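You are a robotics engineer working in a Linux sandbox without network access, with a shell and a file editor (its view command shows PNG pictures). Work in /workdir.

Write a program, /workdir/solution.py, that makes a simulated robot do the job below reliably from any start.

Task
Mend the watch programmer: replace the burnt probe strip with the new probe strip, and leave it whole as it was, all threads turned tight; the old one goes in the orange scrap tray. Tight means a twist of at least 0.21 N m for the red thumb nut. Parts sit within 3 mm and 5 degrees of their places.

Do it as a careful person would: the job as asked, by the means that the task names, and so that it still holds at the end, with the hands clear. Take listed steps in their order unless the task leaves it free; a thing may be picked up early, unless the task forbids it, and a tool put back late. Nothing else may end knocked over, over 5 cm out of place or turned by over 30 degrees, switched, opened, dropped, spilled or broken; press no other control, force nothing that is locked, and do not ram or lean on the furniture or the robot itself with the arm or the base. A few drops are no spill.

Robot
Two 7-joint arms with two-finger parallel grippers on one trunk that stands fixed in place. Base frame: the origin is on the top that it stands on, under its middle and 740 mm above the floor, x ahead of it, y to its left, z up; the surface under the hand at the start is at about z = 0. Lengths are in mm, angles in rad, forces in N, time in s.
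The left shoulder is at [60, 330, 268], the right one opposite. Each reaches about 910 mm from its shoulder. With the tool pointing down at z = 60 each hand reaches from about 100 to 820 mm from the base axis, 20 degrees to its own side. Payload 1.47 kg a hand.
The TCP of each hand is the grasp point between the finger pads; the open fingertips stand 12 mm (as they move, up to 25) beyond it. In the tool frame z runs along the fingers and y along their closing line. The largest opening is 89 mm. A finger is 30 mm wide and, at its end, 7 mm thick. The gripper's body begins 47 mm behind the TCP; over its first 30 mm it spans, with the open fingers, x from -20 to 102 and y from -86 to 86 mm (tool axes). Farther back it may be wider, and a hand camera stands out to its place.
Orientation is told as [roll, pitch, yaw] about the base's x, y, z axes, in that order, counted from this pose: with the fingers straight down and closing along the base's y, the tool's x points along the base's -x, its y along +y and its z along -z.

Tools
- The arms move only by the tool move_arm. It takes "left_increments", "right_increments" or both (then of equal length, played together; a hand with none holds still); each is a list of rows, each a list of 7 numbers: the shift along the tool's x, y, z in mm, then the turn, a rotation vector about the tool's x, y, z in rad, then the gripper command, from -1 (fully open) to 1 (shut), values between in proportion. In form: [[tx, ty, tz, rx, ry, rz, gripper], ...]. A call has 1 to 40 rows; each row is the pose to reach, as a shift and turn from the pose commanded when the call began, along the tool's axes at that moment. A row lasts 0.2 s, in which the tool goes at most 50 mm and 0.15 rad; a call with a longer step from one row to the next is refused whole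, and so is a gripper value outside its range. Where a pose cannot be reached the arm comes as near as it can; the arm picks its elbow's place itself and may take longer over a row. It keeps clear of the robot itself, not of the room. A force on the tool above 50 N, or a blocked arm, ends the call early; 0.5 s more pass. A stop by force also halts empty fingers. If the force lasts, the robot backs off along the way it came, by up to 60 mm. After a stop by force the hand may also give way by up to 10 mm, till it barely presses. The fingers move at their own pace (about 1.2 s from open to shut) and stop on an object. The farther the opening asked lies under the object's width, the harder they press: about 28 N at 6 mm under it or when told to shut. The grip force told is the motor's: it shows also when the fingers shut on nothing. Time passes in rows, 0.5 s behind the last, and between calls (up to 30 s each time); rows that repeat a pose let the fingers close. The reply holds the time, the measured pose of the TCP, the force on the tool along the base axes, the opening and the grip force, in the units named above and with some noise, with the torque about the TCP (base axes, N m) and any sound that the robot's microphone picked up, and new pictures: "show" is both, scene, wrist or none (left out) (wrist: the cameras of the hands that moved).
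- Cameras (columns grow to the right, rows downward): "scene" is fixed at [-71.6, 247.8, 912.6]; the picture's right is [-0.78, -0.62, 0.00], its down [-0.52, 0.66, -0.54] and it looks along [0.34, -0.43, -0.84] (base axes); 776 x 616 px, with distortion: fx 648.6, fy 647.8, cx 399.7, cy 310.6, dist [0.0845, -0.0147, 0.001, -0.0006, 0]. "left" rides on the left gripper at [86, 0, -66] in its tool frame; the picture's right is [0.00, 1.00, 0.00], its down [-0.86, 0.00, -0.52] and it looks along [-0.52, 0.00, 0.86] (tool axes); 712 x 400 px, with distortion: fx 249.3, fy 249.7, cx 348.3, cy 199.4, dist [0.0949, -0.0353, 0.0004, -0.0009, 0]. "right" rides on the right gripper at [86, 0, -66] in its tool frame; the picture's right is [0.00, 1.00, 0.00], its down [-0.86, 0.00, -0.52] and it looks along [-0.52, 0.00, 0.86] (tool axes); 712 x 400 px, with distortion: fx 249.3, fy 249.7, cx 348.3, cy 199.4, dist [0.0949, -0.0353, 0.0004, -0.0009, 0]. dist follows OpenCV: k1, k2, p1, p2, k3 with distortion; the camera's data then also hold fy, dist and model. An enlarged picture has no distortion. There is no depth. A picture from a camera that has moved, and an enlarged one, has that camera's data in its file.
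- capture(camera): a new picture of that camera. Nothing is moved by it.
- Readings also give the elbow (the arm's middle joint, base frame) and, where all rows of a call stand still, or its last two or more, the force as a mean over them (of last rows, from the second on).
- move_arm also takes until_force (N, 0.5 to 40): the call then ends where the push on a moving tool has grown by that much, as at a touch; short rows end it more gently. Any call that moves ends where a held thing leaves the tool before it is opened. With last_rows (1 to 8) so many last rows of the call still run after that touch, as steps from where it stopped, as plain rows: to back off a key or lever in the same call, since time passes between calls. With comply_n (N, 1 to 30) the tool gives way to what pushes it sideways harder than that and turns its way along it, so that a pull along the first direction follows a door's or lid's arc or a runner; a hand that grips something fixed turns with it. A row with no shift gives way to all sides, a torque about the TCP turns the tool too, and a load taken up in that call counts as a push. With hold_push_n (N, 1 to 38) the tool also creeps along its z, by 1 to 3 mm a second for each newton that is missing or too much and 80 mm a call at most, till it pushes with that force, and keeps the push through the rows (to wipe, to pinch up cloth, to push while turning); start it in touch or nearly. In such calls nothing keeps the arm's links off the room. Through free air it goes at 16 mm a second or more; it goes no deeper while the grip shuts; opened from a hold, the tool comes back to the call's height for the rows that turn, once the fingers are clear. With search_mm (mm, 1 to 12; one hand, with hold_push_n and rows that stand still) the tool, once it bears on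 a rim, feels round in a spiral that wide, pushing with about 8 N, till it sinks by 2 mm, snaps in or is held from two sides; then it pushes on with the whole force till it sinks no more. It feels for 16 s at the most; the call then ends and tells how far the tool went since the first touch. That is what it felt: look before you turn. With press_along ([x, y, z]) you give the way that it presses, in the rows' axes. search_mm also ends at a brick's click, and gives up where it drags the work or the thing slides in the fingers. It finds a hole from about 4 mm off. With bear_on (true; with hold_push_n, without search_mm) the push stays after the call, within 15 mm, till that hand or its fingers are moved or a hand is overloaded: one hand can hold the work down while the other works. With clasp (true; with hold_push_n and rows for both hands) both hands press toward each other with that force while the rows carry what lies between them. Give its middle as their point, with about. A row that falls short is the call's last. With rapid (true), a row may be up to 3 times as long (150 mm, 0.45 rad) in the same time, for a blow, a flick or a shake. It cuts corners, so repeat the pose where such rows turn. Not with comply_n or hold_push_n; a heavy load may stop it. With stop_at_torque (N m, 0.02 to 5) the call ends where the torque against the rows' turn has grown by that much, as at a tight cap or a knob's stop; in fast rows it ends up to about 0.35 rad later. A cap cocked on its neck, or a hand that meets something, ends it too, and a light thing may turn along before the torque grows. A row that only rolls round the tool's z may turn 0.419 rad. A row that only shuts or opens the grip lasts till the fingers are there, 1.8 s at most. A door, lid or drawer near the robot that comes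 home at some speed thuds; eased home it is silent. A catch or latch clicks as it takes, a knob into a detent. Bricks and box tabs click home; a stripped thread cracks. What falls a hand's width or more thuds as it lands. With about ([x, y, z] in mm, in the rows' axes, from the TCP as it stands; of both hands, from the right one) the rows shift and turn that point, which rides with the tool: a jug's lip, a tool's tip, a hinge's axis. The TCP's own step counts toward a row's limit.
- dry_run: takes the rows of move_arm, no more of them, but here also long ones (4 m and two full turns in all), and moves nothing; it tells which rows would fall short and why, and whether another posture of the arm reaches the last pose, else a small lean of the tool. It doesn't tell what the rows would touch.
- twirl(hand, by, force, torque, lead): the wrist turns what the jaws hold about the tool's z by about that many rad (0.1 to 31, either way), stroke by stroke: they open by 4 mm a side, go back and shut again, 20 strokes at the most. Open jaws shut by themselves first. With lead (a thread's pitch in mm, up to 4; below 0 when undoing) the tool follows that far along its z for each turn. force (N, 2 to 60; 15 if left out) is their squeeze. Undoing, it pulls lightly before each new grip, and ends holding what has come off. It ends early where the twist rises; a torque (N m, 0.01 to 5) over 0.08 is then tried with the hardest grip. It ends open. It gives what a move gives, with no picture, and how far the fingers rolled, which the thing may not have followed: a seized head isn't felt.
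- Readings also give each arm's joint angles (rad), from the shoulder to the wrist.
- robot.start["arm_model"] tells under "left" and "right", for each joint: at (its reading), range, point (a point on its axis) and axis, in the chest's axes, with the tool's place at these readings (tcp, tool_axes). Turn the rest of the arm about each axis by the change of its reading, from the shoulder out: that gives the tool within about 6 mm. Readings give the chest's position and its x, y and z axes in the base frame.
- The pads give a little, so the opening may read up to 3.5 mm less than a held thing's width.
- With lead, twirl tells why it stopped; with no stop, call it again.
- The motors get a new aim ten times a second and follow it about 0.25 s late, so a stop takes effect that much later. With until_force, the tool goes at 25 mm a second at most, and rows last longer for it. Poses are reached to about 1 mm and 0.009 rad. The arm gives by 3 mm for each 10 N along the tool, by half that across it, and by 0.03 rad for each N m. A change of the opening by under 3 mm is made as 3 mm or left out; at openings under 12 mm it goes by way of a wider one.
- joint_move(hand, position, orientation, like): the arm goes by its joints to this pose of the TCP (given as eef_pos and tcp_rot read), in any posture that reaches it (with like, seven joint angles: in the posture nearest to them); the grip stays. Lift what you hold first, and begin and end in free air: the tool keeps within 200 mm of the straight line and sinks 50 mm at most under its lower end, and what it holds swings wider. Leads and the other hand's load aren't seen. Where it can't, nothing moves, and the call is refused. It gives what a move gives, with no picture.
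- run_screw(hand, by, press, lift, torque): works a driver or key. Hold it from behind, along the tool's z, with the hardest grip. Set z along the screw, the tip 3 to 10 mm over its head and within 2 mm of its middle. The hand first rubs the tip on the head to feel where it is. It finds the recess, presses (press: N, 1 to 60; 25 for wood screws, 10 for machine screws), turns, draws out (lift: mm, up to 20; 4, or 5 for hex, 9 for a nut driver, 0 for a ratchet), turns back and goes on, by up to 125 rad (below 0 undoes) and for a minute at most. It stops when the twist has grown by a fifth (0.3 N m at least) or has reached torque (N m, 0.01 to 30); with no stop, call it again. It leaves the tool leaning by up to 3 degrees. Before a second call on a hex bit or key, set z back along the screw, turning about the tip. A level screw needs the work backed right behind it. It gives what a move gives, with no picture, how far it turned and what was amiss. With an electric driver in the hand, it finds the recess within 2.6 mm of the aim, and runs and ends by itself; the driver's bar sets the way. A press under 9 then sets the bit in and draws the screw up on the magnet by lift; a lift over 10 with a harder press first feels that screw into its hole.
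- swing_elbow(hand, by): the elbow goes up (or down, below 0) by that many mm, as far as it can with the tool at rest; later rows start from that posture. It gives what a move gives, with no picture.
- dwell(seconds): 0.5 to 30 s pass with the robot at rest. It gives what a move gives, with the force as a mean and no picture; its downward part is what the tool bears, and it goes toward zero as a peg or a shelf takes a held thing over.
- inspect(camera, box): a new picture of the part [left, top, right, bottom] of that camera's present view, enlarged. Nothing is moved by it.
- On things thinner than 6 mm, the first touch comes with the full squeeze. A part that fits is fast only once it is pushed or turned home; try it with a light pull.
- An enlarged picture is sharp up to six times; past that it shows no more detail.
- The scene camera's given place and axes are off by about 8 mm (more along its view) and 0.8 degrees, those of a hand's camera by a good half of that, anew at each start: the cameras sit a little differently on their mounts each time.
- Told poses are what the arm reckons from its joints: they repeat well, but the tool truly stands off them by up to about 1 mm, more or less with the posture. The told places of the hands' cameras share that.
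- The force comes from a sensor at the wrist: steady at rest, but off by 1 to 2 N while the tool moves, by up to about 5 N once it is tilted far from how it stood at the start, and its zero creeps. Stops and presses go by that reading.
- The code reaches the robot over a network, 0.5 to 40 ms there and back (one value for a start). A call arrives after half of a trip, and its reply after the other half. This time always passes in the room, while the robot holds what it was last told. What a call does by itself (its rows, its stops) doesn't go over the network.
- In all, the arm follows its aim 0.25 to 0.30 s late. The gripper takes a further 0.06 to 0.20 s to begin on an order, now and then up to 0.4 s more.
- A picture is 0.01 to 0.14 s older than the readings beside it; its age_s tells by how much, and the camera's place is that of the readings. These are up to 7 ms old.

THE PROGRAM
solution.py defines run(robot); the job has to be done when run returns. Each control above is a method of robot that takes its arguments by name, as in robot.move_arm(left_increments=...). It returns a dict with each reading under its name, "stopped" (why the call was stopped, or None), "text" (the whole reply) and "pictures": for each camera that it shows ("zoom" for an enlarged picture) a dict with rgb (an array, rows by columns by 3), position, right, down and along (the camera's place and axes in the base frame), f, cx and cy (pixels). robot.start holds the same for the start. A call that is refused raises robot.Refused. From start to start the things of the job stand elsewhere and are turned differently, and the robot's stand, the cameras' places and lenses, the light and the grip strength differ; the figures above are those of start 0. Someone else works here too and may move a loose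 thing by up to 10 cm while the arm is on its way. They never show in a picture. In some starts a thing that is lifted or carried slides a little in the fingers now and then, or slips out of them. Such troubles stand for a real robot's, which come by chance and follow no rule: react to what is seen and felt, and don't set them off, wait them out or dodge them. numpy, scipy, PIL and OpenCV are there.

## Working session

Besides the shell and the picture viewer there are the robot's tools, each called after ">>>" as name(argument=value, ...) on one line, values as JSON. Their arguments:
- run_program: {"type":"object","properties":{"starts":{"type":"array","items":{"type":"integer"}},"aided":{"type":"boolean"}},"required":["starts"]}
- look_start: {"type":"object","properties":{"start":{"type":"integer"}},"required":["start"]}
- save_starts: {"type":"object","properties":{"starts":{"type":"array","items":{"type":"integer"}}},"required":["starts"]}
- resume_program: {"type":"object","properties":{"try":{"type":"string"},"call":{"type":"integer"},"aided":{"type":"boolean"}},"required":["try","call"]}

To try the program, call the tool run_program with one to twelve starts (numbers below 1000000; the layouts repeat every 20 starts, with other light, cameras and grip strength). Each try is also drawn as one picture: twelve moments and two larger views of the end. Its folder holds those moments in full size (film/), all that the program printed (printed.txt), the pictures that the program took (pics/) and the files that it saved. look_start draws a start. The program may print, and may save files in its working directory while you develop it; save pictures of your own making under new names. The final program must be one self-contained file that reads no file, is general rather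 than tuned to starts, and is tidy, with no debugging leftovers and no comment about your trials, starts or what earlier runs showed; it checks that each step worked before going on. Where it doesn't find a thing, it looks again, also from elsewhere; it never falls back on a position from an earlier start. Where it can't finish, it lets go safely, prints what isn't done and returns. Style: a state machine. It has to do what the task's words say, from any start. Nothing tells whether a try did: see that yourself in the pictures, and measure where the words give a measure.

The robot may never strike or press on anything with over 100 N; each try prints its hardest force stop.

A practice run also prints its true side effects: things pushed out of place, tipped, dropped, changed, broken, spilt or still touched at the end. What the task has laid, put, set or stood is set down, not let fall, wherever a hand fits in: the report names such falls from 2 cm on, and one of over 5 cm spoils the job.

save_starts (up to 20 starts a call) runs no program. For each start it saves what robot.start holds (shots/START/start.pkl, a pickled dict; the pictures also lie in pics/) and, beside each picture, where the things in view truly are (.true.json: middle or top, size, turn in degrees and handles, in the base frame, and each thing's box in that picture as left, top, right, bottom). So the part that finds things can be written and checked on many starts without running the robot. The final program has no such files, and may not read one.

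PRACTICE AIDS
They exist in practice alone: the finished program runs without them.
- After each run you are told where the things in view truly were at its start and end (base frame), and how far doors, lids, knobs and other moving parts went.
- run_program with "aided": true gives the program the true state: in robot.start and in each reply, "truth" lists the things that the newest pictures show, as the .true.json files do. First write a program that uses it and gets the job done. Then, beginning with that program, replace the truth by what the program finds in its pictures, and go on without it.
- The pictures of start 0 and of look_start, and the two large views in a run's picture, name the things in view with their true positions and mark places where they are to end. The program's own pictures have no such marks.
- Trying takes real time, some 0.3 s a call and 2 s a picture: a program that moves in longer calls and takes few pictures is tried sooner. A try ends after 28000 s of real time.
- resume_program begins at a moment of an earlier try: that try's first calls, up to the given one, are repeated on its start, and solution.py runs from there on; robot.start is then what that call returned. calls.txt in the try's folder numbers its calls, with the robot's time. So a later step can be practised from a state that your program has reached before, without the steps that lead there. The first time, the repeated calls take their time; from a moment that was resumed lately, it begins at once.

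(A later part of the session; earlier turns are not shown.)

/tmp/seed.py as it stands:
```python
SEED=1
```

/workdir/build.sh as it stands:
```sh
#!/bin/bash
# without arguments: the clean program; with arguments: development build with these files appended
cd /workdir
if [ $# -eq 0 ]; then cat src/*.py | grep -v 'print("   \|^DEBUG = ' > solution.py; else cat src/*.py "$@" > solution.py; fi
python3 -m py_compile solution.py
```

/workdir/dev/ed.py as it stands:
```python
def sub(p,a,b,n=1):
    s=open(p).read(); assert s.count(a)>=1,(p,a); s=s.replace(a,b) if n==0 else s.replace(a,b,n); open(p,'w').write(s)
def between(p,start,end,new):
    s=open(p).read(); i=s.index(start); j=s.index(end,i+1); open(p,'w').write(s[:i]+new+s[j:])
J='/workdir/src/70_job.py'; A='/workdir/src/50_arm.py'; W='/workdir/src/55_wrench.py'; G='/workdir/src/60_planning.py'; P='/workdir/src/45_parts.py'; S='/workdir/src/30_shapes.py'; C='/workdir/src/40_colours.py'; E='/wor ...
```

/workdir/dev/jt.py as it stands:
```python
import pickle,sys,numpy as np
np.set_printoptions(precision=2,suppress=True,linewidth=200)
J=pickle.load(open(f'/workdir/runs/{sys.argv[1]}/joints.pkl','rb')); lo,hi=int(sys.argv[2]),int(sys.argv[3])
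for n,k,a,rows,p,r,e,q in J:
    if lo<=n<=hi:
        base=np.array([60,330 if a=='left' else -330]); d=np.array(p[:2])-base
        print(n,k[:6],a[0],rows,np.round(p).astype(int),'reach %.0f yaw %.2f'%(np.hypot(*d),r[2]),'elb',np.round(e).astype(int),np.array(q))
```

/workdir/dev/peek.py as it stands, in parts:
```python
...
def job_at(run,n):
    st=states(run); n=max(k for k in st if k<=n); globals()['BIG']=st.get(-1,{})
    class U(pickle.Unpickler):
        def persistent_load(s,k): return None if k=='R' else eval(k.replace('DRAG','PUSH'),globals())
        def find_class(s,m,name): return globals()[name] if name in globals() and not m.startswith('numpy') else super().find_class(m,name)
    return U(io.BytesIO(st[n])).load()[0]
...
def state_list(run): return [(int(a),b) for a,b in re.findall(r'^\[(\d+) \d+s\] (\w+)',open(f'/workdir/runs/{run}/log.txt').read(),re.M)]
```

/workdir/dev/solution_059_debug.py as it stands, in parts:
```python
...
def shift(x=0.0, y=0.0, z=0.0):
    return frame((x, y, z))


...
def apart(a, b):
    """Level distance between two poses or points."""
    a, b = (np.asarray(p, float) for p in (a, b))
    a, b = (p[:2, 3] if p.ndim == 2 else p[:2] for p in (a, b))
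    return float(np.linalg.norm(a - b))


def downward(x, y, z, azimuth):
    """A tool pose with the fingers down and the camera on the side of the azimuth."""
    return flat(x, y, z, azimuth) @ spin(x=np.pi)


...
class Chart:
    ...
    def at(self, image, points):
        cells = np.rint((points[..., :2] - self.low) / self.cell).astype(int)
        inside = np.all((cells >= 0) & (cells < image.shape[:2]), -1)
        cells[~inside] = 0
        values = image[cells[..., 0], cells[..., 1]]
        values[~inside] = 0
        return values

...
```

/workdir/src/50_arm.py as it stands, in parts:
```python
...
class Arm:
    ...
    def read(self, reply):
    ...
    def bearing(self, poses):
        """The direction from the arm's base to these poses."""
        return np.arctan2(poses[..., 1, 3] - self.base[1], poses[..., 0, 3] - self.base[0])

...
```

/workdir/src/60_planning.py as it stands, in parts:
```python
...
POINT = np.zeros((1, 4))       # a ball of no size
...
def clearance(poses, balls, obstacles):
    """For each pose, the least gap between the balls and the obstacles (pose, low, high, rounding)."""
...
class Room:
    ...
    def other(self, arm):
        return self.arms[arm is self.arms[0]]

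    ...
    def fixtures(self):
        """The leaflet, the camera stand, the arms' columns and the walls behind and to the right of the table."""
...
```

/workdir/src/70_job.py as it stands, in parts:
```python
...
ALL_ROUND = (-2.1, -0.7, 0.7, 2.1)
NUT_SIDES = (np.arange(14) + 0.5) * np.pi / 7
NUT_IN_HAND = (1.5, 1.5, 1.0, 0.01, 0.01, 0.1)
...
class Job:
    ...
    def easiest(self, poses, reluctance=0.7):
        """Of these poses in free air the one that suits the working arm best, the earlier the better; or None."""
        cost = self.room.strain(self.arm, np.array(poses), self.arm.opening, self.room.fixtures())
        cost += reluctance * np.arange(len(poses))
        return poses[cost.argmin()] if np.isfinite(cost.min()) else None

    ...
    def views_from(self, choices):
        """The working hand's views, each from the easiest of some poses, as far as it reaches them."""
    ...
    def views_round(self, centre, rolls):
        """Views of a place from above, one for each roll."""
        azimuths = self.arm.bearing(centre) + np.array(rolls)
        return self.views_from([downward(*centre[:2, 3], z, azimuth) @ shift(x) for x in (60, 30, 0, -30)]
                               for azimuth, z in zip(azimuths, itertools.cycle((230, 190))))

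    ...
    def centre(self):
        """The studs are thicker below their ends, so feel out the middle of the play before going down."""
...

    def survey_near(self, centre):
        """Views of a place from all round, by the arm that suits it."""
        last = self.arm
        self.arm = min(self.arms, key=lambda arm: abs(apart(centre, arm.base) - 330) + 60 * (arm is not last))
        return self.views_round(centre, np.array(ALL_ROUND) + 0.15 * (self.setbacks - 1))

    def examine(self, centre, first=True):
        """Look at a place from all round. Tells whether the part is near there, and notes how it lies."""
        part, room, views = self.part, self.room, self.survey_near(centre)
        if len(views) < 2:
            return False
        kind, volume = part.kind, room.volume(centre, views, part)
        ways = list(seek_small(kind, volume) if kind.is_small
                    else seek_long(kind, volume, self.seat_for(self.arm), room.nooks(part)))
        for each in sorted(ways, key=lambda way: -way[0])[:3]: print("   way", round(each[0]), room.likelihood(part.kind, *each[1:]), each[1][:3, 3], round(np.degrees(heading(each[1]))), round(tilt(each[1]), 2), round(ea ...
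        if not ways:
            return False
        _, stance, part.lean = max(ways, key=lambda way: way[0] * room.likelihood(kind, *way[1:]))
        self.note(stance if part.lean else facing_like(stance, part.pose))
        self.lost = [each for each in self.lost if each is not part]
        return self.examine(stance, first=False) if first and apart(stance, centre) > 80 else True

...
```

>>> resume_program(try="052_start116", call=373)

```text
start 116: the program ran to its end; ended at 804 s after 58 calls; force stops 0; side effects: pg nut is still touched; picture: runs/063_start116/film.png
truly, at the start (base frame, mm): new probe strip middle [323.0, 112.0, 10.0], turned 110.0 degrees; nest plate middle [280.0, -155.0, 53.0], turned -90.0 degrees; clamp bar middle [280.0, -155.0, 75.0], turned -90.0 degrees; blue watch module middle [280.0, -80.0, 60.0], turned -90.0 degrees; blue watch module middle [280.0, -130.0, 60.0], turned -90.0 degrees; blue watch module middle [280.0, -180.0, 60.0], turned -90.0 degrees; blue watch module middle [280.0, -230.0, 60.0], turned -90.0 degrees; red thumb nut middle [280.0, -40.0, 93.0], turned -90.0 degrees; red thumb nut middle [280.0, -270.0, 93.0], turned -90.0 degrees; orange scrap tray top [330.0, -475.0, 4.0], turned -90.0 degrees; leaflet middle [533.0, -96.0, 133.0], turned -86.0 degrees; orange scrap tray middle [330.0, -475.0, 17.0], turned -90.0 degrees
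truly, at the end (base frame, mm): new probe strip middle [280.0, -154.0, 45.0], turned 90.0 degrees; nest plate middle [281.0, -155.0, 53.0], turned -90.0 degrees; clamp bar middle [280.0, -155.0, 75.0], turned -90.0 degrees; blue watch module middle [281.0, -80.0, 61.0], turned -90.0 degrees; blue watch module middle [281.0, -130.0, 61.0], turned -90.0 degrees; blue watch module middle [281.0, -180.0, 61.0], turned -90.0 degrees; blue watch module middle [281.0, -230.0, 61.0], turned -90.0 degrees; red thumb nut middle [280.0, -40.0, 94.0], turned -101.0 degrees; red thumb nut middle [282.0, -269.0, 120.0], turned -128.0 degrees; burnt probe strip middle [331.0, -473.0, 14.0], turned -90.0 degrees; orange scrap tray top [330.0, -475.0, 4.0], turned -90.0 degrees; orange scrap tray middle [330.0, -475.0, 17.0], turned -90.0 degrees; leaflet middle [533.0, -96.0, 133.0], turned -86.0 degrees
SUMMARY exam True TABLE lean 0.0 tilt 0.00 [ 164. -499.   10.] None
SUMMARY calls 431 clock 804 MB 189 left ['right thumb nut in its seat']
```

```bash
cd /workdir && for r in 062_start150 063_start116; do grep -v "   fit 0.[0-7]\|   way" runs/$r/log.txt | cut -c1-150 | head -48; done; python3 dev/jt.py 062_start150 305 330 | head -24
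```

```text
resumed cut/060_start150_279 279 miss 0.3
[279 0s] FIND  
   fit 0.81 [-0.1  0.6  0.4] [69  2 -5] at [156.3 432.3   2. ]
SUMMARY exam True TABLE lean 0.0 tilt 0.00 [156. 432.  10.] None
[289 570s] MAKE_ROOM  
[289 570s] SIGHT clamp bar left tool [ 0. -0.] roll -0.5 -> TABLE [368. 424.] -45 roll -1.1
[292 600s] GRASP  
   fit 0.80 [-0.1 -0.4  0. ] [0 0 0] at [367.7 360.1   0. ]
   seen 0.92 [ 0.02 -0.04 -0.53]
[301 608s] LIFT  
   share 0.87 of 0.92
   hold d [ 0.   0.  -0.1] [0 1 0]
[303 609s] CARRY  
   share 0.87 of 0.92
   hold d [ 0.  -0.1 -0.1] [0 0 1]
[305 611s] LOWER  
   down [ 0.3 -0.2 -0. ] [-0.5 -0.8 -0.2] [-0.11 -0.09 -0.07]
[309 616s] RELEASE  
[311 619s] VERIFY  
   fit 0.80 [0.1 0.2 0. ] [0 0 4] at [368.2 424.1   0. ]
Done: clamp bar on the table.
[312 619s] MAKE_ROOM  
[312 619s] PUSH  
[325 644s] FIND  
   fit 0.87 [-0.6 -1.1  0. ] [-53 -15  -7] at [199.6 399.4   1.7]
   fit 0.92 [-0.8  0.4 -0.1] [-39  17   7] at [199.3 398.7  13.4]
SUMMARY exam True TABLE lean 0.0 tilt 0.00 [200. 399.  10.] None
[334 663s] SIGHT new probe strip left tool [-60.   0.] roll -0.8 -> SEAT [230. -54.] 90 roll -0.4
   fit 0.84 [ 0.2  0.4 -0. ] [ 0  0 -2] at [199.2 399.2  -0. ]
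[337 693s] GRASP  
   fit 0.80 [0.  0.1 0. ] [ 0  0 -1] at [199. 399.   0.]
   seen 0.91 [-0.03  0.11 -1.52]
[346 700s] LIFT  
   share 0.94 of 0.91
   hold d [-0.   0.  -0.6] [0 5 0]
[348 702s] CARRY  
   share 0.78 of 0.91
   hold d [ 0.  -0.1 -0.1] [ 0  1 -3]
[351 709s] ENTER  
ELBOW [('left', 566, 524, 308), ('right', 345)] 6
SUMMARY calls 351 clock 709 MB 222 left ['new probe strip in its seat']
resumed cut/052_start116_373 373 miss 0.7
[373 0s] FIND  
   fit 0.84 [0.4 0.9 0.5] [ 38 -60 -67] at [ 126.9 -479.3    0.5]
   fit 0.81 [-1.6  0.   0.9] [-10  36 -35] at [ 125.2 -479.3    0.9]
SUMMARY exam True TABLE lean 0.0 tilt 0.00 [ 125. -479.   10.] None
[391 725s] MAKE_ROOM  
[391 725s] PUSH  
[405 758s] FIND  
   fit 0.89 [ 1.7 -0.3  0.6] [  0 -48 -24] at [ 163.9 -498.6    0.6]
SUMMARY exam True TABLE lean 0.0 tilt 0.00 [ 164. -499.   10.] None
[414 778s] SIGHT right thumb nut right tool [ 0. -0.] roll 1.7 -> SEAT [ 281. -270.] -100 roll 1.8
   fit 0.96 [ 1.4 -0.3 -0. ] [   0    0 -429] at [ 162.5 -498.3   -0. ]
[416 788s] SIGHT right thumb nut right tool [ 0. -0.] roll 1.7 -> SEAT [ 281. -270.] -126 roll 1.8
   fit 0.97 [ 0.1 -0.2 -0. ] [0 0 6] at [ 162.6 -498.1   -0. ]
   fit 0.97 [2.  1.8 0. ] [   0    0 -448] at [ 162.6 -498.1    0. ]
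[418 790s] GRASP  
   fit 0.97 [ 0.1 -0.   0. ] [  0   0 -22] at [ 162.5 -498.     0. ]
   fit 1.00 [ 0.2 -0.4  0. ] [  0   0 -39] at [ 162.3 -497.3    0. ]
   seen 1.00 [-0.04 -0.14  0.12]
[427 798s] LIFT  
   fit 0.99 [-0.   0.  -0.1] [ -2   2 -18] at [ 162.8 -497.4   11.9]
   share 0.99 of 1.00
   hold d [-0.   0.  -0.1] [0 0 0]
[429 800s] CARRY  
   fit 0.99 [ 0.1  0.1 -0.1] [ -2   2 -22] at [ 281.7 -269.   110.6]
   share 0.99 of 1.00
   hold d [ 0.1  0.1 -0.1] [0 0 0]
[431 804s] ENTER  
ELBOW [('left', 614), ('right', 449, 334, 430)] 3
SUMMARY calls 431 clock 804 MB 189 left ['right thumb nut in its seat']
306 move_a l 1 [368 424  54] reach 322 yaw 2.36 elb [ 79 319 565] [-0.68 -0.14  0.41  2.77  0.12  0.5  -1.17]
307 move_a l 4 [369 424  38] reach 323 yaw 2.36 elb [ 94 331 564] [-0.7  -0.07  0.41  2.77  0.07  0.43 -1.13]
308 move_a l 15 [368 424  31] reach 322 yaw 2.36 elb [102 338 563] [-0.7  -0.04  0.41  2.78  0.05  0.4  -1.11]
309 move_a l 8 [368 424  30] reach 322 yaw 2.36 elb [102 338 563] [-0.7  -0.04  0.41  2.78  0.04  0.4  -1.11]
310 move_a l 1 [368 424  30] reach 322 yaw 2.36 elb [102 338 563] [-0.7  -0.04  0.41  2.78  0.05  0.4  -1.11]
311 move_a l 6 [391 401 126] reach 339 yaw 2.36 elb [ 37 289 562] [-0.61 -0.31  0.41  2.65  0.17  0.78 -1.12]
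313 move_a l 20 [131 611 170] reach 289 yaw -2.17 elb [ 41 216 542] [-1.38 -0.58  0.06  2.74  0.04  0.98 -0.39]
315 move_a l 1 [131 610 170] reach 289 yaw -2.17 elb [ 41 216 542] [-1.38 -0.58  0.06  2.74  0.04  0.98 -0.39]
316 move_a l 5 [ 63 511 144] reach 181 yaw -2.17 elb [ 55 232 549] [-1.45 -0.51  0.12  2.76 -0.13  1.36 -0.34]
317 move_a l 5 [ 63 510  64] reach 180 yaw -2.17 elb [ 62 300 564] [-1.46 -0.28  0.11  2.85 -0.17  1.03 -0.26]
318 move_a l 2 [ 63 512  65] reach 182 yaw -2.16 elb [ 63 302 564] [-1.46 -0.27  0.11  2.85 -0.18  1.04 -0.25]
319 move_a l 2 [ 62 510  64] reach 180 yaw -2.16 elb [ 62 300 564] [-1.46 -0.27  0.11  2.85 -0.18  1.04 -0.25]
320 move_a l 10 [ 63 510  34] reach 180 yaw -2.17 elb [ 66 337 566] [-1.46 -0.15  0.1   2.87 -0.21  0.91 -0.22]
321 move_a l 15 [125 468  34] reach 152 yaw -2.17 elb [ 67 314 565] [-1.27 -0.22  0.22  2.92  0.    0.93 -0.09]
322 move_a l 2 [118 472  34] reach 154 yaw -2.17 elb [ 67 316 565] [-1.29 -0.21  0.21  2.92 -0.02  0.93 -0.11]
323 move_a l 11 [118 472 144] reach 153 yaw -2.17 elb [ 37 211 540] [-1.29 -0.59  0.2   2.8   0.02  1.42 -0.19]
324 move_a l 5 [186 571 170] reach 272 yaw -2.17 elb [ 27 196 532] [-1.26 -0.66  0.17  2.77  0.12  1.02 -0.22]
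325 move_a l 1 [186 571 170] reach 272 yaw -2.17 elb [ 27 196 532] [-1.26 -0.66  0.17  2.78  0.12  1.02 -0.22]
326 move_a l 29 [227 418 230] reach 189 yaw 1.25 elb [-163  247  447] [-0.37 -1.1  -0.08  2.81 -0.07  1.44 -2.28]
328 move_a l 16 [271 361 190] reach 213 yaw 2.65 elb [-118  186  458] [-0.59 -1.04  0.39  2.87  0.35  1.3  -0.97]
330 move_a l 16 [255 437 230] reach 222 yaw -2.23 elb [-17 108 451] [-1.14 -1.07  0.47  2.73  0.41  1.44 -0.04]
```

```bash
cd /workdir && python3 - <<'E'
exec(open('dev/ed.py').read())
sub(J,'''        return self.views_from([downward(*centre[:2, 3], z, azimuth) @ shift(x) for x in (60, 30, 0, -30)]
                               for''','''        return self.views_from([downward(*centre[:2, 3], z, azimuth) @ shift(x) for x in (60, 30, 0, -30, 110, 160)]
                               for''')
between(J,'    def survey_near(self, centre):','    def examine(','''    def survey_near(self, centre):
        """Views of a place from all round, by the arm that suits it, or else by the other."""
        last = self.arm
        for self.arm in sorted(self.arms, key=lambda arm: abs(apart(centre, arm.base) - 330) + 60 * (arm is not last)):
            views = self.views_round(centre, np.array(ALL_ROUND) + 0.15 * (self.setbacks - 1))
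            if len(views) > 1:
                break
        return views

''')
E
python3 dev/lint.py; cat > /tmp/a.py <<'E'
exec(open('/workdir/dev/peek.py').read())
for run in ('060_start145','060_start151','059_start138'):
    job=job_at(run,[n for n,s in state_list(run) if s=='SIGHT'][0]); room=job.room
    for a in job.arms: a.beyond=[]
    print(run)
    for x in range(620,-21,-40):
        row=''
        for y in range(680,-801,-40):
            c=shift(x,y,0)
            if room.chart.at(room.inland,c[None,:3,3])[0]<10 or clearance(shift(x,y,5)[None],POINT,room.fixtures()).item()<12: row+=' .'; continue
            best=[]
            for job.arm in sorted(job.arms,key=lambda arm: abs(apart(c,arm.base)-330)):
                az=job.arm.bearing(c)+np.array(ALL_ROUND)
                n=sum(job.easiest([downward(x,y,z,a)@shift(d) for d in (60,30,0,-30,110,160)]) is not None for a,z in zip(az,(230,190,230,190)))
                best.append(n)
            row+=' %d'%(best[0] if best[0]>1 else best[1])
        print('%4d'%x,row)
E
python3 /tmp/a.py
```

```text
060_start145
 620  . . 0 0 0 2 2 2 2 2 2 0 0 . . . . . . . . . . . . 0 0 0 0 0 0 0 0 . . . . .
 580  . . 4 4 4 4 4 4 4 4 4 3 2 . . . . . . . . . . . . 2 4 4 4 4 4 0 0 . . . . .
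 540  . . 4 4 4 4 4 4 4 4 4 4 3 . . . . . . . . . . . . 4 4 4 4 4 4 0 0 . . . . .
 500  . . 4 4 4 4 4 4 4 4 4 4 4 . . . . . . . . . . . 4 4 4 4 4 4 4 0 0 . . . . .
 460  . . 4 4 4 4 4 4 4 4 4 4 4 . . . . . . . . . . . 4 4 4 4 4 4 4 0 0 . . . . .
 420  . . 4 4 4 4 4 4 4 4 4 4 4 4 4 . . . . . . . . . 4 4 4 4 4 4 4 0 0 . . . . .
 380  . . 4 4 4 4 4 4 4 4 4 4 4 4 4 4 4 4 4 4 4 4 4 4 4 4 4 4 4 4 4 0 0 . . . . .
 340  . . 4 4 4 4 4 4 4 4 4 4 4 4 4 4 4 4 4 4 4 4 4 4 4 4 4 4 4 4 4 0 0 . . . . .
 300  . . 4 4 4 4 4 4 4 4 4 4 4 4 4 4 4 4 4 4 4 4 4 4 4 4 4 4 4 4 4 0 0 . . . . .
 260  . . 4 4 4 4 4 4 4 4 4 4 4 4 4 4 4 4 4 4 4 4 4 4 4 4 4 4 4 4 4 0 0 . . . . .
 220  . . 4 4 4 4 4 4 4 4 4 4 4 4 4 4 4 4 4 4 4 4 4 4 4 4 4 4 4 4 4 0 0 . . . . .
 180  . . 4 4 4 4 4 4 2 2 2 4 4 4 4 4 4 4 4 4 4 4 4 2 2 2 2 4 4 4 4 0 0 . . . . .
 140  . . 4 4 4 4 2 2 2 2 2 2 4 4 4 4 4 4 4 4 4 4 2 2 2 2 2 2 2 4 4 0 0 . . . . .
 100  . . . 4 4 4 2 2 . . 2 1 2 4 4 4 2 2 2 3 3 3 1 1 1 . . 2 2 4 4 0 0 . . . . .
  60  . . . 4 4 2 0 0 . . . 1 1 4 3 2 2 2 2 2 3 1 1 1 . . . 0 0 2 4 2 . . . . . .
  20  . . . 2 2 0 0 0 . . 0 1 1 1 1 1 . . . 1 1 1 1 0 0 . . 0 0 0 0 0 . . . . . .
 -20  . . . . . . . . . . . . . . . . . . . . . . . . . . . . . . . . . . . . . .
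060_start151
 620  . . . . . . . . . . . . . . . . . 3 4 4 4 4 4 4 4 4 4 4 4 4 0 0 . . . . . .
 580  . . . . . . . . . . . . . . . . . . 4 4 4 4 4 4 4 4 4 4 4 4 4 2 0 . . . . .
 540  . . . . . . . . . . . . . . . . . . . 4 4 4 4 4 4 4 4 4 4 4 4 4 2 0 . . . .
 500  . . . . . . . . . . . . . . . . . . 4 4 4 4 4 4 4 4 4 4 4 4 4 4 4 2 2 . . .
 460  . . . . . . . . . . . . . . . . . 4 4 4 4 4 4 4 4 4 4 4 4 4 4 4 4 4 2 2 . .
 420  . . . . . . . . . . . . . . . . 4 4 4 4 4 4 4 4 4 4 4 4 4 4 4 4 4 4 4 3 2 .
 380  . . . . . . . . . . . . . . . 4 4 4 4 4 4 4 4 4 4 4 4 4 4 4 4 4 4 4 4 4 2 .
 340  . . . . . . 0 0 . . . . . . 4 4 4 4 4 4 4 4 4 4 4 4 4 4 4 4 4 4 4 4 4 4 . .
 300  . . . . . 0 0 0 3 . . . . 4 4 4 4 4 4 4 4 4 4 4 4 4 4 4 4 4 4 4 4 4 4 . . .
 260  . . . . 0 2 4 4 4 4 . . 4 4 4 4 4 4 4 4 4 4 4 4 4 4 4 4 4 4 4 4 4 4 . . . .
 220  . . . 0 2 4 4 4 4 4 4 4 4 4 4 4 4 4 4 4 4 4 4 4 4 4 4 4 4 4 4 4 4 . . . . .
 180  . . 0 0 4 4 4 4 2 2 2 4 4 4 4 4 4 4 4 4 4 4 4 4 2 2 2 4 4 4 4 4 . . . . . .
 140  . . 0 4 4 4 2 2 2 2 2 2 3 4 4 4 4 4 4 4 4 4 4 2 2 2 2 2 2 4 4 . . . . . . .
 100  . . . 4 4 4 2 2 . . 2 1 1 4 4 4 2 2 2 4 4 4 2 1 2 . . 2 2 4 . . . . . . . .
  60  . . . 3 4 2 0 0 . . . 1 1 3 3 2 2 2 2 2 3 3 1 1 . . . 0 0 . . . . . . . . .
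  20  . . . . 0 0 0 0 . . 0 1 1 1 1 1 . . . 1 1 1 1 0 0 . . 0 . . . . . . . . . .
 -20  . . . . . . . . . . . . . . . . . . . . . . . . . . . . . . . . . . . . . .
059_start138
 620  . . 4 4 4 4 4 4 3 2 . . 0 1 0 0 0 0 1 1 1 1 2 4 4 4 4 4 4 4 0 0 . . . . . .
 580  . . 4 4 4 4 4 4 3 . . . . . . . . . . . . 2 4 4 4 4 4 4 4 4 0 0 . . . . . .
 540  . . 4 4 4 4 4 4 3 . . . . . . . . . . . . 3 4 4 4 4 4 4 4 4 0 0 . . . . . .
 500  . . 4 4 4 4 4 4 3 . . . . . . . . . . . . 3 4 4 4 4 4 4 4 4 2 0 . . . . . .
 460  . . 4 4 4 4 4 4 4 . . . . . . . . . . . . 4 4 4 4 4 4 4 4 4 2 0 . . . . . .
 420  . . 4 4 4 4 4 4 4 . . . . . . . . . . . . 4 4 4 4 4 4 4 4 4 2 0 . . . . . .
 380  . . 4 4 4 4 4 4 4 4 4 4 4 4 4 . . . . . . 4 4 4 4 4 4 4 4 4 0 0 . . . . . .
 340  . . 4 4 4 4 4 4 4 4 4 4 4 4 4 4 4 4 4 4 4 4 4 4 4 4 4 4 4 4 0 0 . . . . . .
 300  . . 4 4 4 4 4 4 4 4 4 4 4 4 4 4 4 4 4 4 4 4 4 4 4 4 4 4 4 4 0 0 . . . . . .
 260  . . 4 4 4 4 4 4 4 4 4 4 4 4 4 4 4 4 4 4 4 4 4 4 4 4 4 4 4 4 0 0 . . . . . .
 220  . . 4 4 4 4 4 4 4 4 4 4 4 4 4 4 4 4 4 4 4 4 4 4 4 4 4 4 4 4 0 0 . . . . . .
 180  . . 4 4 4 4 4 4 2 2 2 4 4 4 4 4 4 4 4 4 4 3 3 2 2 2 2 4 4 4 0 0 . . . . . .
 140  . . 4 4 4 4 2 2 2 2 2 2 4 4 4 4 4 4 4 3 2 4 2 1 1 2 2 2 0 3 0 0 . . . . . .
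 100  . . . 4 4 4 2 2 . . 2 1 2 4 4 4 2 2 2 4 4 3 1 1 1 . . 0 0 0 0 0 . . . . . .
  60  . . . 4 4 2 0 0 . . . 1 1 4 3 2 2 2 2 2 3 1 1 1 . . . 0 0 0 0 0 . . . . . .
  20  . . . . 2 0 0 0 . . 0 1 1 1 1 1 . . . 1 1 1 1 0 0 . . 0 0 0 0 0 . . . . . .
 -20  . . . . . . . . . . . . . . . . . . . . . . . . . . . . . . . . . . . . . .
```

```bash
cd /workdir && python3 - <<'E'
exec(open('dev/ed.py').read())
sub(J,'''[downward(*centre[:2, 3], z, azimuth) @ shift(x) for x in (60, 30, 0, -30, 110, 160)]''','''[downward(*centre[:2, 3], z, azimuth) @ shift(*step) for step in VIEWPOINTS]''')
sub(J,'''NUT_SIDES = ''','''VIEWPOINTS = ((60, 0), (30, 0), (0, 0), (-30, 0), (110, 0), (30, 110), (30, -110), (160, 0), (110, 110), (110, -110))
NUT_SIDES = ''')
E
python3 dev/lint.py; sed -i 's/@shift(d) for d in (60,30,0,-30,110,160)/@shift(*d) for d in VIEWPOINTS/; s/range(620,-21,-40)/(500,340,180,140,100,60,20)/' /tmp/a.py; python3 /tmp/a.py
```

```text
060_start145
 500  . . 4 4 4 4 4 4 4 4 4 4 4 . . . . . . . . . . . 4 4 4 4 4 4 4 3 3 . . . . .
 340  . . 4 4 4 4 4 4 4 4 4 4 4 4 4 4 4 4 4 4 4 4 4 4 4 4 4 4 4 4 4 3 3 . . . . .
 180  . . 4 4 4 4 4 4 4 4 4 4 4 4 4 4 4 4 4 4 4 4 4 4 4 4 4 4 4 4 4 2 3 . . . . .
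 140  . . 4 4 4 4 4 4 4 4 4 4 4 4 4 4 4 4 4 4 4 4 4 3 3 3 4 4 3 4 4 2 3 . . . . .
 100  . . . 4 4 4 3 4 . . 3 3 3 4 4 4 4 4 3 4 4 3 3 3 3 . . 4 3 4 4 2 3 . . . . .
  60  . . . 4 4 4 3 3 . . . 3 3 4 3 2 3 4 3 2 3 2 2 2 . . . 3 3 3 4 3 . . . . . .
  20  . . . 3 3 2 2 2 . . 2 2 2 2 2 2 . . . 2 2 2 2 0 0 . . 2 2 0 2 2 . . . . . .
060_start151
 500  . . . . . . . . . . . . . . . . . . 4 4 4 4 4 4 4 4 4 4 4 4 4 4 4 4 3 . . .
 340  . . . . . . 2 2 . . . . . . 4 4 4 4 4 4 4 4 4 4 4 4 4 4 4 4 4 4 4 4 4 4 . .
 180  . . 3 2 4 4 4 4 3 4 4 4 4 4 4 4 4 4 4 4 4 4 4 4 4 4 4 4 4 4 4 4 . . . . . .
 140  . . 2 4 4 4 4 4 4 4 4 4 4 4 4 4 4 4 4 4 4 4 4 4 4 4 4 4 4 4 4 . . . . . . .
 100  . . . 4 4 4 3 4 . . 3 3 3 4 4 4 4 4 4 4 4 4 3 3 3 . . 4 3 4 . . . . . . . .
  60  . . . 3 4 2 3 3 . . . 3 3 3 3 2 2 4 3 2 3 3 3 3 . . . 3 3 . . . . . . . . .
  20  . . . . 2 2 2 2 . . 2 2 2 2 2 2 . . . 2 2 2 2 2 2 . . 2 . . . . . . . . . .
059_start138
 500  . . 4 4 4 4 4 4 4 . . . . . . . . . . . . 4 4 4 4 4 4 4 4 4 3 3 . . . . . .
 340  . . 4 4 4 4 4 4 4 4 4 4 4 4 4 4 4 4 4 4 4 4 4 4 4 4 4 4 4 4 3 3 . . . . . .
 180  . . 4 4 4 4 4 4 4 4 4 4 4 4 4 4 4 4 4 4 4 4 3 3 3 4 4 4 4 4 2 2 . . . . . .
 140  . . 4 4 4 4 4 4 4 4 4 4 4 4 4 4 4 4 4 4 3 3 3 3 3 3 4 3 2 3 2 2 . . . . . .
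 100  . . . 4 4 4 3 4 . . 3 3 3 4 4 4 4 3 3 3 3 3 3 2 2 . . 3 2 2 2 0 . . . . . .
  60  . . . 4 4 4 3 3 . . . 3 3 4 3 2 3 3 2 2 2 2 2 2 . . . 2 2 0 2 0 . . . . . .
  20  . . . . 3 2 2 2 . . 2 2 2 2 2 2 . . . 2 2 2 1 0 0 . . 0 0 0 0 0 . . . . . .
```

```bash
cd /workdir && echo "SEED = 7; DROP_CHANCE = 0.3" > /tmp/seed.py && ./build.sh dev/debug.py dev/drop.py /tmp/seed.py
```

```text
(no output)
```

>>> run_program(starts=[0,1,2,3,4,5,7,9,11,17], aided=true)

```text
start 0: the program ran to its end; ended at 1036 s after 630 calls; force stops 0; side effects: none; picture: runs/064_start0/film.png
truly, at the start (base frame, mm): new probe strip middle [305.0, 151.0, 10.0], turned -171.0 degrees; nest plate middle [230.0, -105.0, 53.0], turned -90.0 degrees; clamp bar middle [230.0, -105.0, 75.0], turned -90.0 degrees; blue watch module middle [230.0, -30.0, 60.0], turned -90.0 degrees; blue watch module middle [230.0, -80.0, 60.0], turned -90.0 degrees; blue watch module middle [230.0, -130.0, 60.0], turned -90.0 degrees; blue watch module middle [230.0, -180.0, 60.0], turned -90.0 degrees; red thumb nut middle [230.0, 10.0, 93.0], turned -90.0 degrees; red thumb nut middle [230.0, -220.0, 93.0], turned -90.0 degrees; orange scrap tray top [280.0, -425.0, 4.0], turned -90.0 degrees; leaflet middle [497.0, -151.0, 133.0], turned -93.0 degrees; orange scrap tray middle [280.0, -425.0, 17.0], turned -90.0 degrees
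truly, at the end (base frame, mm): nest plate middle [230.0, -105.0, 53.0], turned -90.0 degrees; clamp bar middle [231.0, -106.0, 75.0], turned -90.0 degrees; blue watch module middle [231.0, -29.0, 60.0], turned -90.0 degrees; blue watch module middle [230.0, -80.0, 60.0], turned -90.0 degrees; blue watch module middle [230.0, -130.0, 60.0], turned -90.0 degrees; blue watch module middle [230.0, -180.0, 60.0], turned -90.0 degrees; red thumb nut middle [230.0, 10.0, 93.0], turned -137.0 degrees; red thumb nut middle [230.0, -220.0, 93.0], turned -178.0 degrees; burnt probe strip middle [275.0, -423.0, 14.0], turned -89.0 degrees; orange scrap tray top [280.0, -425.0, 4.0], turned -90.0 degrees
SUMMARY exam True TABLE lean 0.0 tilt 0.00 [344. 250.   6.] ([344.0, 251.0, 6.0], 0)
SUMMARY calls 630 clock 1036 MB 254 left []

start 1: the program ran to its end; ended at 575 s after 298 calls; force stops 0; side effects: none; picture: runs/064_start1/film.png
truly, at the start (base frame, mm): new probe strip middle [269.0, 228.0, 10.0], turned -36.0 degrees; nest plate middle [280.0, -55.0, 53.0], turned -90.0 degrees; clamp bar middle [280.0, -55.0, 75.0], turned -90.0 degrees; blue watch module middle [280.0, 20.0, 60.0], turned -90.0 degrees; blue watch module middle [280.0, -30.0, 60.0], turned -90.0 degrees; blue watch module middle [280.0, -80.0, 60.0], turned -90.0 degrees; blue watch module middle [280.0, -130.0, 60.0], turned -90.0 degrees; red thumb nut middle [280.0, 60.0, 93.0], turned -90.0 degrees; red thumb nut middle [280.0, -170.0, 93.0], turned -90.0 degrees; orange scrap tray top [330.0, -375.0, 4.0], turned -90.0 degrees; leaflet middle [545.0, 24.0, 133.0], turned -88.0 degrees; orange scrap tray middle [330.0, -375.0, 17.0], turned -90.0 degrees
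truly, at the end (base frame, mm): new probe strip middle [269.0, 228.0, 10.0], turned -36.0 degrees; nest plate middle [280.0, -55.0, 53.0], turned -90.0 degrees; clamp bar middle [280.0, -55.0, 75.0], turned -90.0 degrees; blue watch module middle [280.0, 20.0, 61.0], turned -90.0 degrees; blue watch module middle [280.0, -30.0, 61.0], turned -90.0 degrees; blue watch module middle [280.0, -80.0, 61.0], turned -90.0 degrees; blue watch module middle [280.0, -130.0, 61.0], turned -90.0 degrees; red thumb nut middle [225.0, 151.0, 10.0], turned -169.0 degrees; red thumb nut middle [98.0, -262.0, 14.0], turned -112.0 degrees; orange scrap tray top [330.0, -375.0, 4.0], turned -90.0 degrees
Setback in PUSH: no hand gets at the right thumb nut
SUMMARY calls 298 clock 575 MB 206 left ['right thumb nut on the table']

start 2: the program ran to its end; ended at 1611 s after 920 calls; force stops 1, the hardest at 50 N; side effects: none; picture: runs/064_start2/film.png
truly, at the start (base frame, mm): new probe strip middle [201.0, 242.0, 10.0], turned 169.0 degrees; nest plate middle [380.0, 95.0, 53.0], turned -90.0 degrees; clamp bar middle [380.0, 95.0, 75.0], turned -90.0 degrees; blue watch module middle [380.0, 170.0, 60.0], turned -90.0 degrees; blue watch module middle [380.0, 120.0, 60.0], turned -90.0 degrees; blue watch module middle [380.0, 70.0, 60.0], turned -90.0 degrees; blue watch module middle [380.0, 20.0, 60.0], turned -90.0 degrees; red thumb nut middle [380.0, 210.0, 93.0], turned -90.0 degrees; red thumb nut middle [380.0, -20.0, 93.0], turned -90.0 degrees; orange scrap tray top [430.0, -225.0, 4.0], turned -90.0 degrees; leaflet middle [609.0, 223.0, 133.0], turned -90.0 degrees; orange scrap tray middle [430.0, -225.0, 17.0], turned -90.0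 degrees
truly, at the end (base frame, mm): new probe strip middle [380.0, 94.0, 45.0], turned 90.0 degrees; nest plate middle [290.0, 57.0, 6.0], turned -90.0 degrees; clamp bar middle [353.0, 392.0, 9.0], turned -45.0 degrees; blue watch module middle [304.0, 297.0, 6.0], turned -90.0 degrees; blue watch module middle [289.0, 83.0, 14.0], turned -90.0 degrees; blue watch module middle [289.0, 33.0, 14.0], turned -90.0 degrees; blue watch module middle [289.0, -18.0, 14.0], turned -90.0 degrees; red thumb nut middle [446.0, 551.0, 10.0], turned -158.0 degrees; red thumb nut middle [366.0, 583.0, 10.0], turned 112.0 degrees; burnt probe strip middle [428.0, -225.0, 14.0], turned -90.0 degrees; orange scrap tray top [430.0, -225.0, 4.0], turned -90.0 degrees
SUMMARY exam True TABLE lean 0.0 tilt 0.00 [304. 295.   6.] ([305.0, 296.0, 6.0], 0)
SUMMARY calls 920 clock 1611 MB 258 left ['watch module 1 in its seat']

start 3: the program ran to its end; ended at 1979 s after 771 calls; force stops 0; side effects: none; picture: runs/064_start3/film.png
truly, at the start (base frame, mm): new probe strip middle [171.0, 140.0, 10.0], turned 3.0 degrees; nest plate middle [230.0, -205.0, 53.0], turned -90.0 degrees; clamp bar middle [230.0, -205.0, 75.0], turned -90.0 degrees; blue watch module middle [230.0, -130.0, 60.0], turned -90.0 degrees; blue watch module middle [230.0, -180.0, 60.0], turned -90.0 degrees; blue watch module middle [230.0, -230.0, 60.0], turned -90.0 degrees; blue watch module middle [230.0, -280.0, 60.0], turned -90.0 degrees; red thumb nut middle [230.0, -90.0, 93.0], turned -90.0 degrees; red thumb nut middle [230.0, -320.0, 93.0], turned -90.0 degrees; orange scrap tray top [280.0, -525.0, 4.0], turned -90.0 degrees; leaflet middle [475.0, -125.0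, 133.0], turned -94.0 degrees; orange scrap tray middle [280.0, -525.0, 17.0], turned -90.0 degrees
truly, at the end (base frame, mm): new probe strip middle [171.0, 140.0, 10.0], turned 3.0 degrees; nest plate middle [230.0, -205.0, 53.0], turned -90.0 degrees; clamp bar middle [127.0, -58.0, 9.0], turned -128.0 degrees; blue watch module middle [159.0, -537.0, 6.0], turned 156.0 degrees; blue watch module middle [229.0, -180.0, 61.0], turned -90.0 degrees; blue watch module middle [229.0, -230.0, 61.0], turned -90.0 degrees; blue watch module middle [230.0, -280.0, 61.0], turned -90.0 degrees; red thumb nut middle [336.0, 295.0, 10.0], turned -125.0 degrees; red thumb nut middle [478.0, -506.0, 10.0], turned 67.0 degrees; burnt probe strip middle [230.0, -205.0, 45.0], turned -90.0 degrees; orange scrap tray top [280.0, -525.0, 4.0], turned -90.0 degrees
Setback in SEARCH: the watch module 1 is nowhere to be seen
SUMMARY calls 771 clock 1979 MB 254 left ['watch module 1 on the table']

start 4: the program ran to its end; ended at 1919 s after 894 calls; force stops 4, the hardest at 62 N; side effects: none; picture: runs/064_start4/film.png
truly, at the start (base frame, mm): new probe strip middle [255.0, 382.0, 10.0], turned -178.0 degrees; nest plate middle [230.0, -55.0, 53.0], turned -90.0 degrees; clamp bar middle [230.0, -55.0, 75.0], turned -90.0 degrees; blue watch module middle [230.0, 20.0, 60.0], turned -90.0 degrees; blue watch module middle [230.0, -30.0, 60.0], turned -90.0 degrees; blue watch module middle [230.0, -80.0, 60.0], turned -90.0 degrees; blue watch module middle [230.0, -130.0, 60.0], turned -90.0 degrees; red thumb nut middle [230.0, 60.0, 93.0], turned -90.0 degrees; red thumb nut middle [230.0, -170.0, 93.0], turned -90.0 degrees; orange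 scrap tray top [280.0, -375.0, 4.0], turned -90.0 degrees; leaflet middle [446.0, 7.0, 133.0], turned -96.0 degrees; orange scrap tray middle [280.0, -375.0, 17.0], turned -90.0 degrees
truly, at the end (base frame, mm): new probe strip middle [230.0, -55.0, 45.0], turned 90.0 degrees; nest plate middle [384.0, 391.0, 6.0], turned -180.0 degrees; clamp bar middle [321.0, 296.0, 9.0], turned 1.0 degrees; blue watch module middle [113.0, 118.0, 6.0], turned -88.0 degrees; blue watch module middle [237.0, 524.0, 6.0], turned 46.0 degrees; blue watch module middle [108.0, 20.0, 6.0], turned -93.0 degrees; blue watch module middle [105.0, -30.0, 6.0], turned -97.0 degrees; red thumb nut middle [304.0, 473.0, 10.0], turned -101.0 degrees; red thumb nut middle [304.0, 135.0, 10.0], turned 90.0 degrees; burnt probe strip middle [279.0, -376.0, 14.0], turned -90.0 degrees; orange scrap tray top [280.0, -375.0, 4.0], turned -90.0 degrees
Setback in PICK_UP: stopped in row 2 (left hand): the force on the tool passed its limit at 62 N (the readings
SUMMARY calls 894 clock 1919 MB 258 left ['watch module 2 on the table']

start 5: the program ran to its end; ended at 2360 s after 1112 calls; force stops 0; side effects: none; picture: runs/064_start5/film.png
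truly, at the start (base frame, mm): new probe strip middle [269.0, 280.0, 10.0], turned 133.0 degrees; nest plate middle [280.0, -5.0, 53.0], turned -90.0 degrees; clamp bar middle [280.0, -5.0, 75.0], turned -90.0 degrees; blue watch module middle [280.0, 70.0, 60.0], turned -90.0 degrees; blue watch module middle [280.0, 20.0, 60.0], turned -90.0 degrees; blue watch module middle [280.0, -30.0, 60.0], turned -90.0 degrees; blue watch module middle [280.0, -80.0, 60.0], turned -90.0 degrees; red thumb nut middle [280.0, 110.0, 93.0], turned -90.0 degrees; red thumb nut middle [280.0, -120.0, 93.0], turned -90.0 degrees; orange scrap tray top [330.0, -325.0, 4.0], turned -90.0 degrees; leaflet middle [528.0, -48.0, 133.0], turned -92.0 degrees; orange scrap tray middle [330.0, -325.0, 17.0], turned -90.0 degrees
truly, at the end (base frame, mm): 
SUMMARY exam True None lean 3.1 tilt 0.00 [146. 121.   9.] ([146.0, 121.0, 9.0], 180)
SUMMARY calls 1112 clock 2360 MB 257 left ['clamp bar in its seat']

start 7: the program ran to its end; ended at 1422 s after 724 calls; force stops 0; side effects: none; picture: runs/064_start7/film.png
truly, at the start (base frame, mm): new probe strip middle [285.0, 62.0, 10.0], turned 160.0 degrees; nest plate middle [280.0, -155.0, 53.0], turned -90.0 degrees; clamp bar middle [280.0, -155.0, 75.0], turned -90.0 degrees; blue watch module middle [280.0, -80.0, 60.0], turned -90.0 degrees; blue watch module middle [280.0, -130.0, 60.0], turned -90.0 degrees; blue watch module middle [280.0, -180.0, 60.0], turned -90.0 degrees; blue watch module middle [280.0, -230.0, 60.0], turned -90.0 degrees; red thumb nut middle [280.0, -40.0, 93.0], turned -90.0 degrees; red thumb nut middle [280.0, -270.0, 93.0], turned -90.0 degrees; orange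 scrap tray top [330.0, -475.0, 4.0], turned -90.0 degrees; orange scrap tray middle [330.0, -475.0, 17.0], turned -90.0 degrees; leaflet middle [528.0, -226.0, 133.0], turned -96.0 degrees
truly, at the end (base frame, mm): nest plate middle [281.0, -154.0, 53.0], turned -90.0 degrees; clamp bar middle [281.0, -155.0, 75.0], turned -90.0 degrees; blue watch module middle [280.0, -80.0, 60.0], turned -90.0 degrees; blue watch module middle [280.0, -130.0, 60.0], turned -90.0 degrees; blue watch module middle [280.0, -180.0, 60.0], turned -90.0 degrees; blue watch module middle [280.0, -230.0, 60.0], turned -90.0 degrees; red thumb nut middle [280.0, -40.0, 93.0], turned -136.0 degrees; red thumb nut middle [280.0, -270.0, 93.0], turned -152.0 degrees; burnt probe strip middle [330.0, -474.0, 14.0], turned -90.0 degrees; orange scrap tray top [330.0, -475.0, 4.0], turned -90.0 degrees
SUMMARY exam True TABLE lean 0.0 tilt 0.00 [414. 346.   9.] ([415.0, 346.0, 9.0], 0)
SUMMARY calls 724 clock 1422 MB 259 left []

start 9: the program ran to its end; ended at 1674 s after 939 calls; force stops 0; side effects: none; picture: runs/064_start9/film.png
truly, at the start (base frame, mm): new probe strip middle [320.0, 225.0, 10.0], turned 55.0 degrees; nest plate middle [280.0, -105.0, 53.0], turned -90.0 degrees; clamp bar middle [280.0, -105.0, 75.0], turned -90.0 degrees; blue watch module middle [280.0, -30.0, 60.0], turned -90.0 degrees; blue watch module middle [280.0, -80.0, 60.0], turned -90.0 degrees; blue watch module middle [280.0, -130.0, 60.0], turned -90.0 degrees; blue watch module middle [280.0, -180.0, 60.0], turned -90.0 degrees; red thumb nut middle [280.0, 10.0, 93.0], turned -90.0 degrees; red thumb nut middle [280.0, -220.0, 93.0], turned -90.0 degrees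; orange scrap tray top [330.0, -425.0, 4.0], turned -90.0 degrees; leaflet middle [560.0, -92.0, 133.0], turned -89.0 degrees; orange scrap tray middle [330.0, -425.0, 17.0], turned -90.0 degrees
truly, at the end (base frame, mm): nest plate middle [280.0, -105.0, 53.0], turned -90.0 degrees; clamp bar middle [281.0, -105.0, 75.0], turned -90.0 degrees; blue watch module middle [280.0, -30.0, 60.0], turned -90.0 degrees; blue watch module middle [280.0, -80.0, 60.0], turned -90.0 degrees; blue watch module middle [281.0, -130.0, 60.0], turned -90.0 degrees; blue watch module middle [280.0, -180.0, 60.0], turned -90.0 degrees; red thumb nut middle [280.0, 10.0, 93.0], turned -177.0 degrees; red thumb nut middle [280.0, -220.0, 93.0], turned -109.0 degrees; burnt probe strip middle [329.0, -425.0, 14.0], turned -90.0 degrees; orange scrap tray top [330.0, -425.0, 4.0], turned -90.0 degrees
SUMMARY exam True TABLE lean 0.0 tilt 0.00 [398. 199.  10.] ([398.0, 199.0, 10.0], 0)
SUMMARY calls 939 clock 1674 MB 279 left []

start 11: the program ran to its end; ended at 918 s after 524 calls; force stops 0; side effects: none; picture: runs/064_start11/film.png
truly, at the start (base frame, mm): new probe strip middle [191.0, 206.0, 10.0], turned 161.0 degrees; nest plate middle [308.0, -53.0, 53.0], turned -45.0 degrees; clamp bar middle [308.0, -53.0, 75.0], turned -45.0 degrees; blue watch module middle [255.0, 0.0, 60.0], turned -45.0 degrees; blue watch module middle [290.0, -35.0, 60.0], turned -45.0 degrees; blue watch module middle [325.0, -71.0, 60.0], turned -45.0 degrees; blue watch module middle [361.0, -106.0, 60.0], turned -45.0 degrees; red thumb nut middle [226.0, 28.0, 93.0], turned -45.0 degrees; red thumb nut middle [389.0, -134.0, 93.0], turned -45.0 degrees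; orange scrap tray top [569.0, -244.0, 4.0], turned -45.0 degrees; leaflet middle [465.0, 181.0, 133.0], turned -45.0 degrees; orange scrap tray middle [569.0, -244.0, 17.0], turned -45.0 degrees
truly, at the end (base frame, mm): new probe strip middle [307.0, -52.0, 45.0], turned 135.0 degrees; nest plate middle [308.0, -52.0, 53.0], turned -45.0 degrees; clamp bar middle [308.0, -52.0, 75.0], turned -45.0 degrees; blue watch module middle [255.0, 1.0, 60.0], turned -45.0 degrees; blue watch module middle [290.0, -35.0, 60.0], turned -45.0 degrees; blue watch module middle [325.0, -70.0, 60.0], turned -45.0 degrees; blue watch module middle [361.0, -105.0, 60.0], turned -45.0 degrees; red thumb nut middle [226.0, 28.0, 93.0], turned -113.0 degrees; red thumb nut middle [389.0, -134.0, 93.0], turned -6.0 degrees; burnt probe strip middle [566.0, -245.0, 14.0], turned -45.0 degrees; orange scrap tray top [569.0, -244.0, 4.0], turned -45.0 degrees
SUMMARY exam True TABLE lean 0.0 tilt 0.00 [ 412. -304.   10.] ([412.0, -304.0, 10.0], 0)
SUMMARY calls 524 clock 918 MB 190 left []

start 17: the program ran to its end; ended at 2616 s after 1214 calls; force stops 0; side effects: none; picture: runs/064_start17/film.png
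truly, at the start (base frame, mm): new probe strip middle [189.0, 244.0, 10.0], turned -101.0 degrees; nest plate middle [330.0, 45.0, 53.0], turned -90.0 degrees; clamp bar middle [330.0, 45.0, 75.0], turned -90.0 degrees; blue watch module middle [330.0, 120.0, 60.0], turned -90.0 degrees; blue watch module middle [330.0, 70.0, 60.0], turned -90.0 degrees; blue watch module middle [330.0, 20.0, 60.0], turned -90.0 degrees; blue watch module middle [330.0, -30.0, 60.0], turned -90.0 degrees; red thumb nut middle [330.0, 160.0, 93.0], turned -90.0 degrees; red thumb nut middle [330.0, -70.0, 93.0], turned -90.0 degrees; orange scrap tray top [380.0, -275.0, 4.0], turned -90.0 degrees; leaflet middle [583.0, 64.0, 133.0], turned -99.0 degrees; orange scrap tray middle [380.0, -275.0, 17.0], turned -90.0 degrees
truly, at the end (base frame, mm): new probe strip middle [189.0, 244.0, 10.0], turned -101.0 degrees; nest plate middle [480.0, 440.0, 6.0], turned 179.0 degrees; clamp bar middle [351.0, 311.0, 9.0], turned -45.0 degrees; blue watch module middle [197.0, 39.0, 6.0], turned -71.0 degrees; blue watch module middle [202.0, -7.0, 6.0], turned -101.0 degrees; blue watch module middle [200.0, -49.0, 6.0], turned -92.0 degrees; blue watch module middle [189.0, -92.0, 6.0], turned -95.0 degrees; red thumb nut middle [194.0, 89.0, 10.0], turned 166.0 degrees; red thumb nut middle [466.0, 327.0, 10.0], turned -125.0 degrees; burnt probe strip middle [330.0, 45.0, 45.0], turned -90.0 degrees; orange scrap tray top [380.0, -275.0, 4.0], turned -90.0 degrees
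Setback in RECOVER: the left arm falls short
SUMMARY calls 1214 clock 2616 MB 275 left ['watch module 1 on the table']
```

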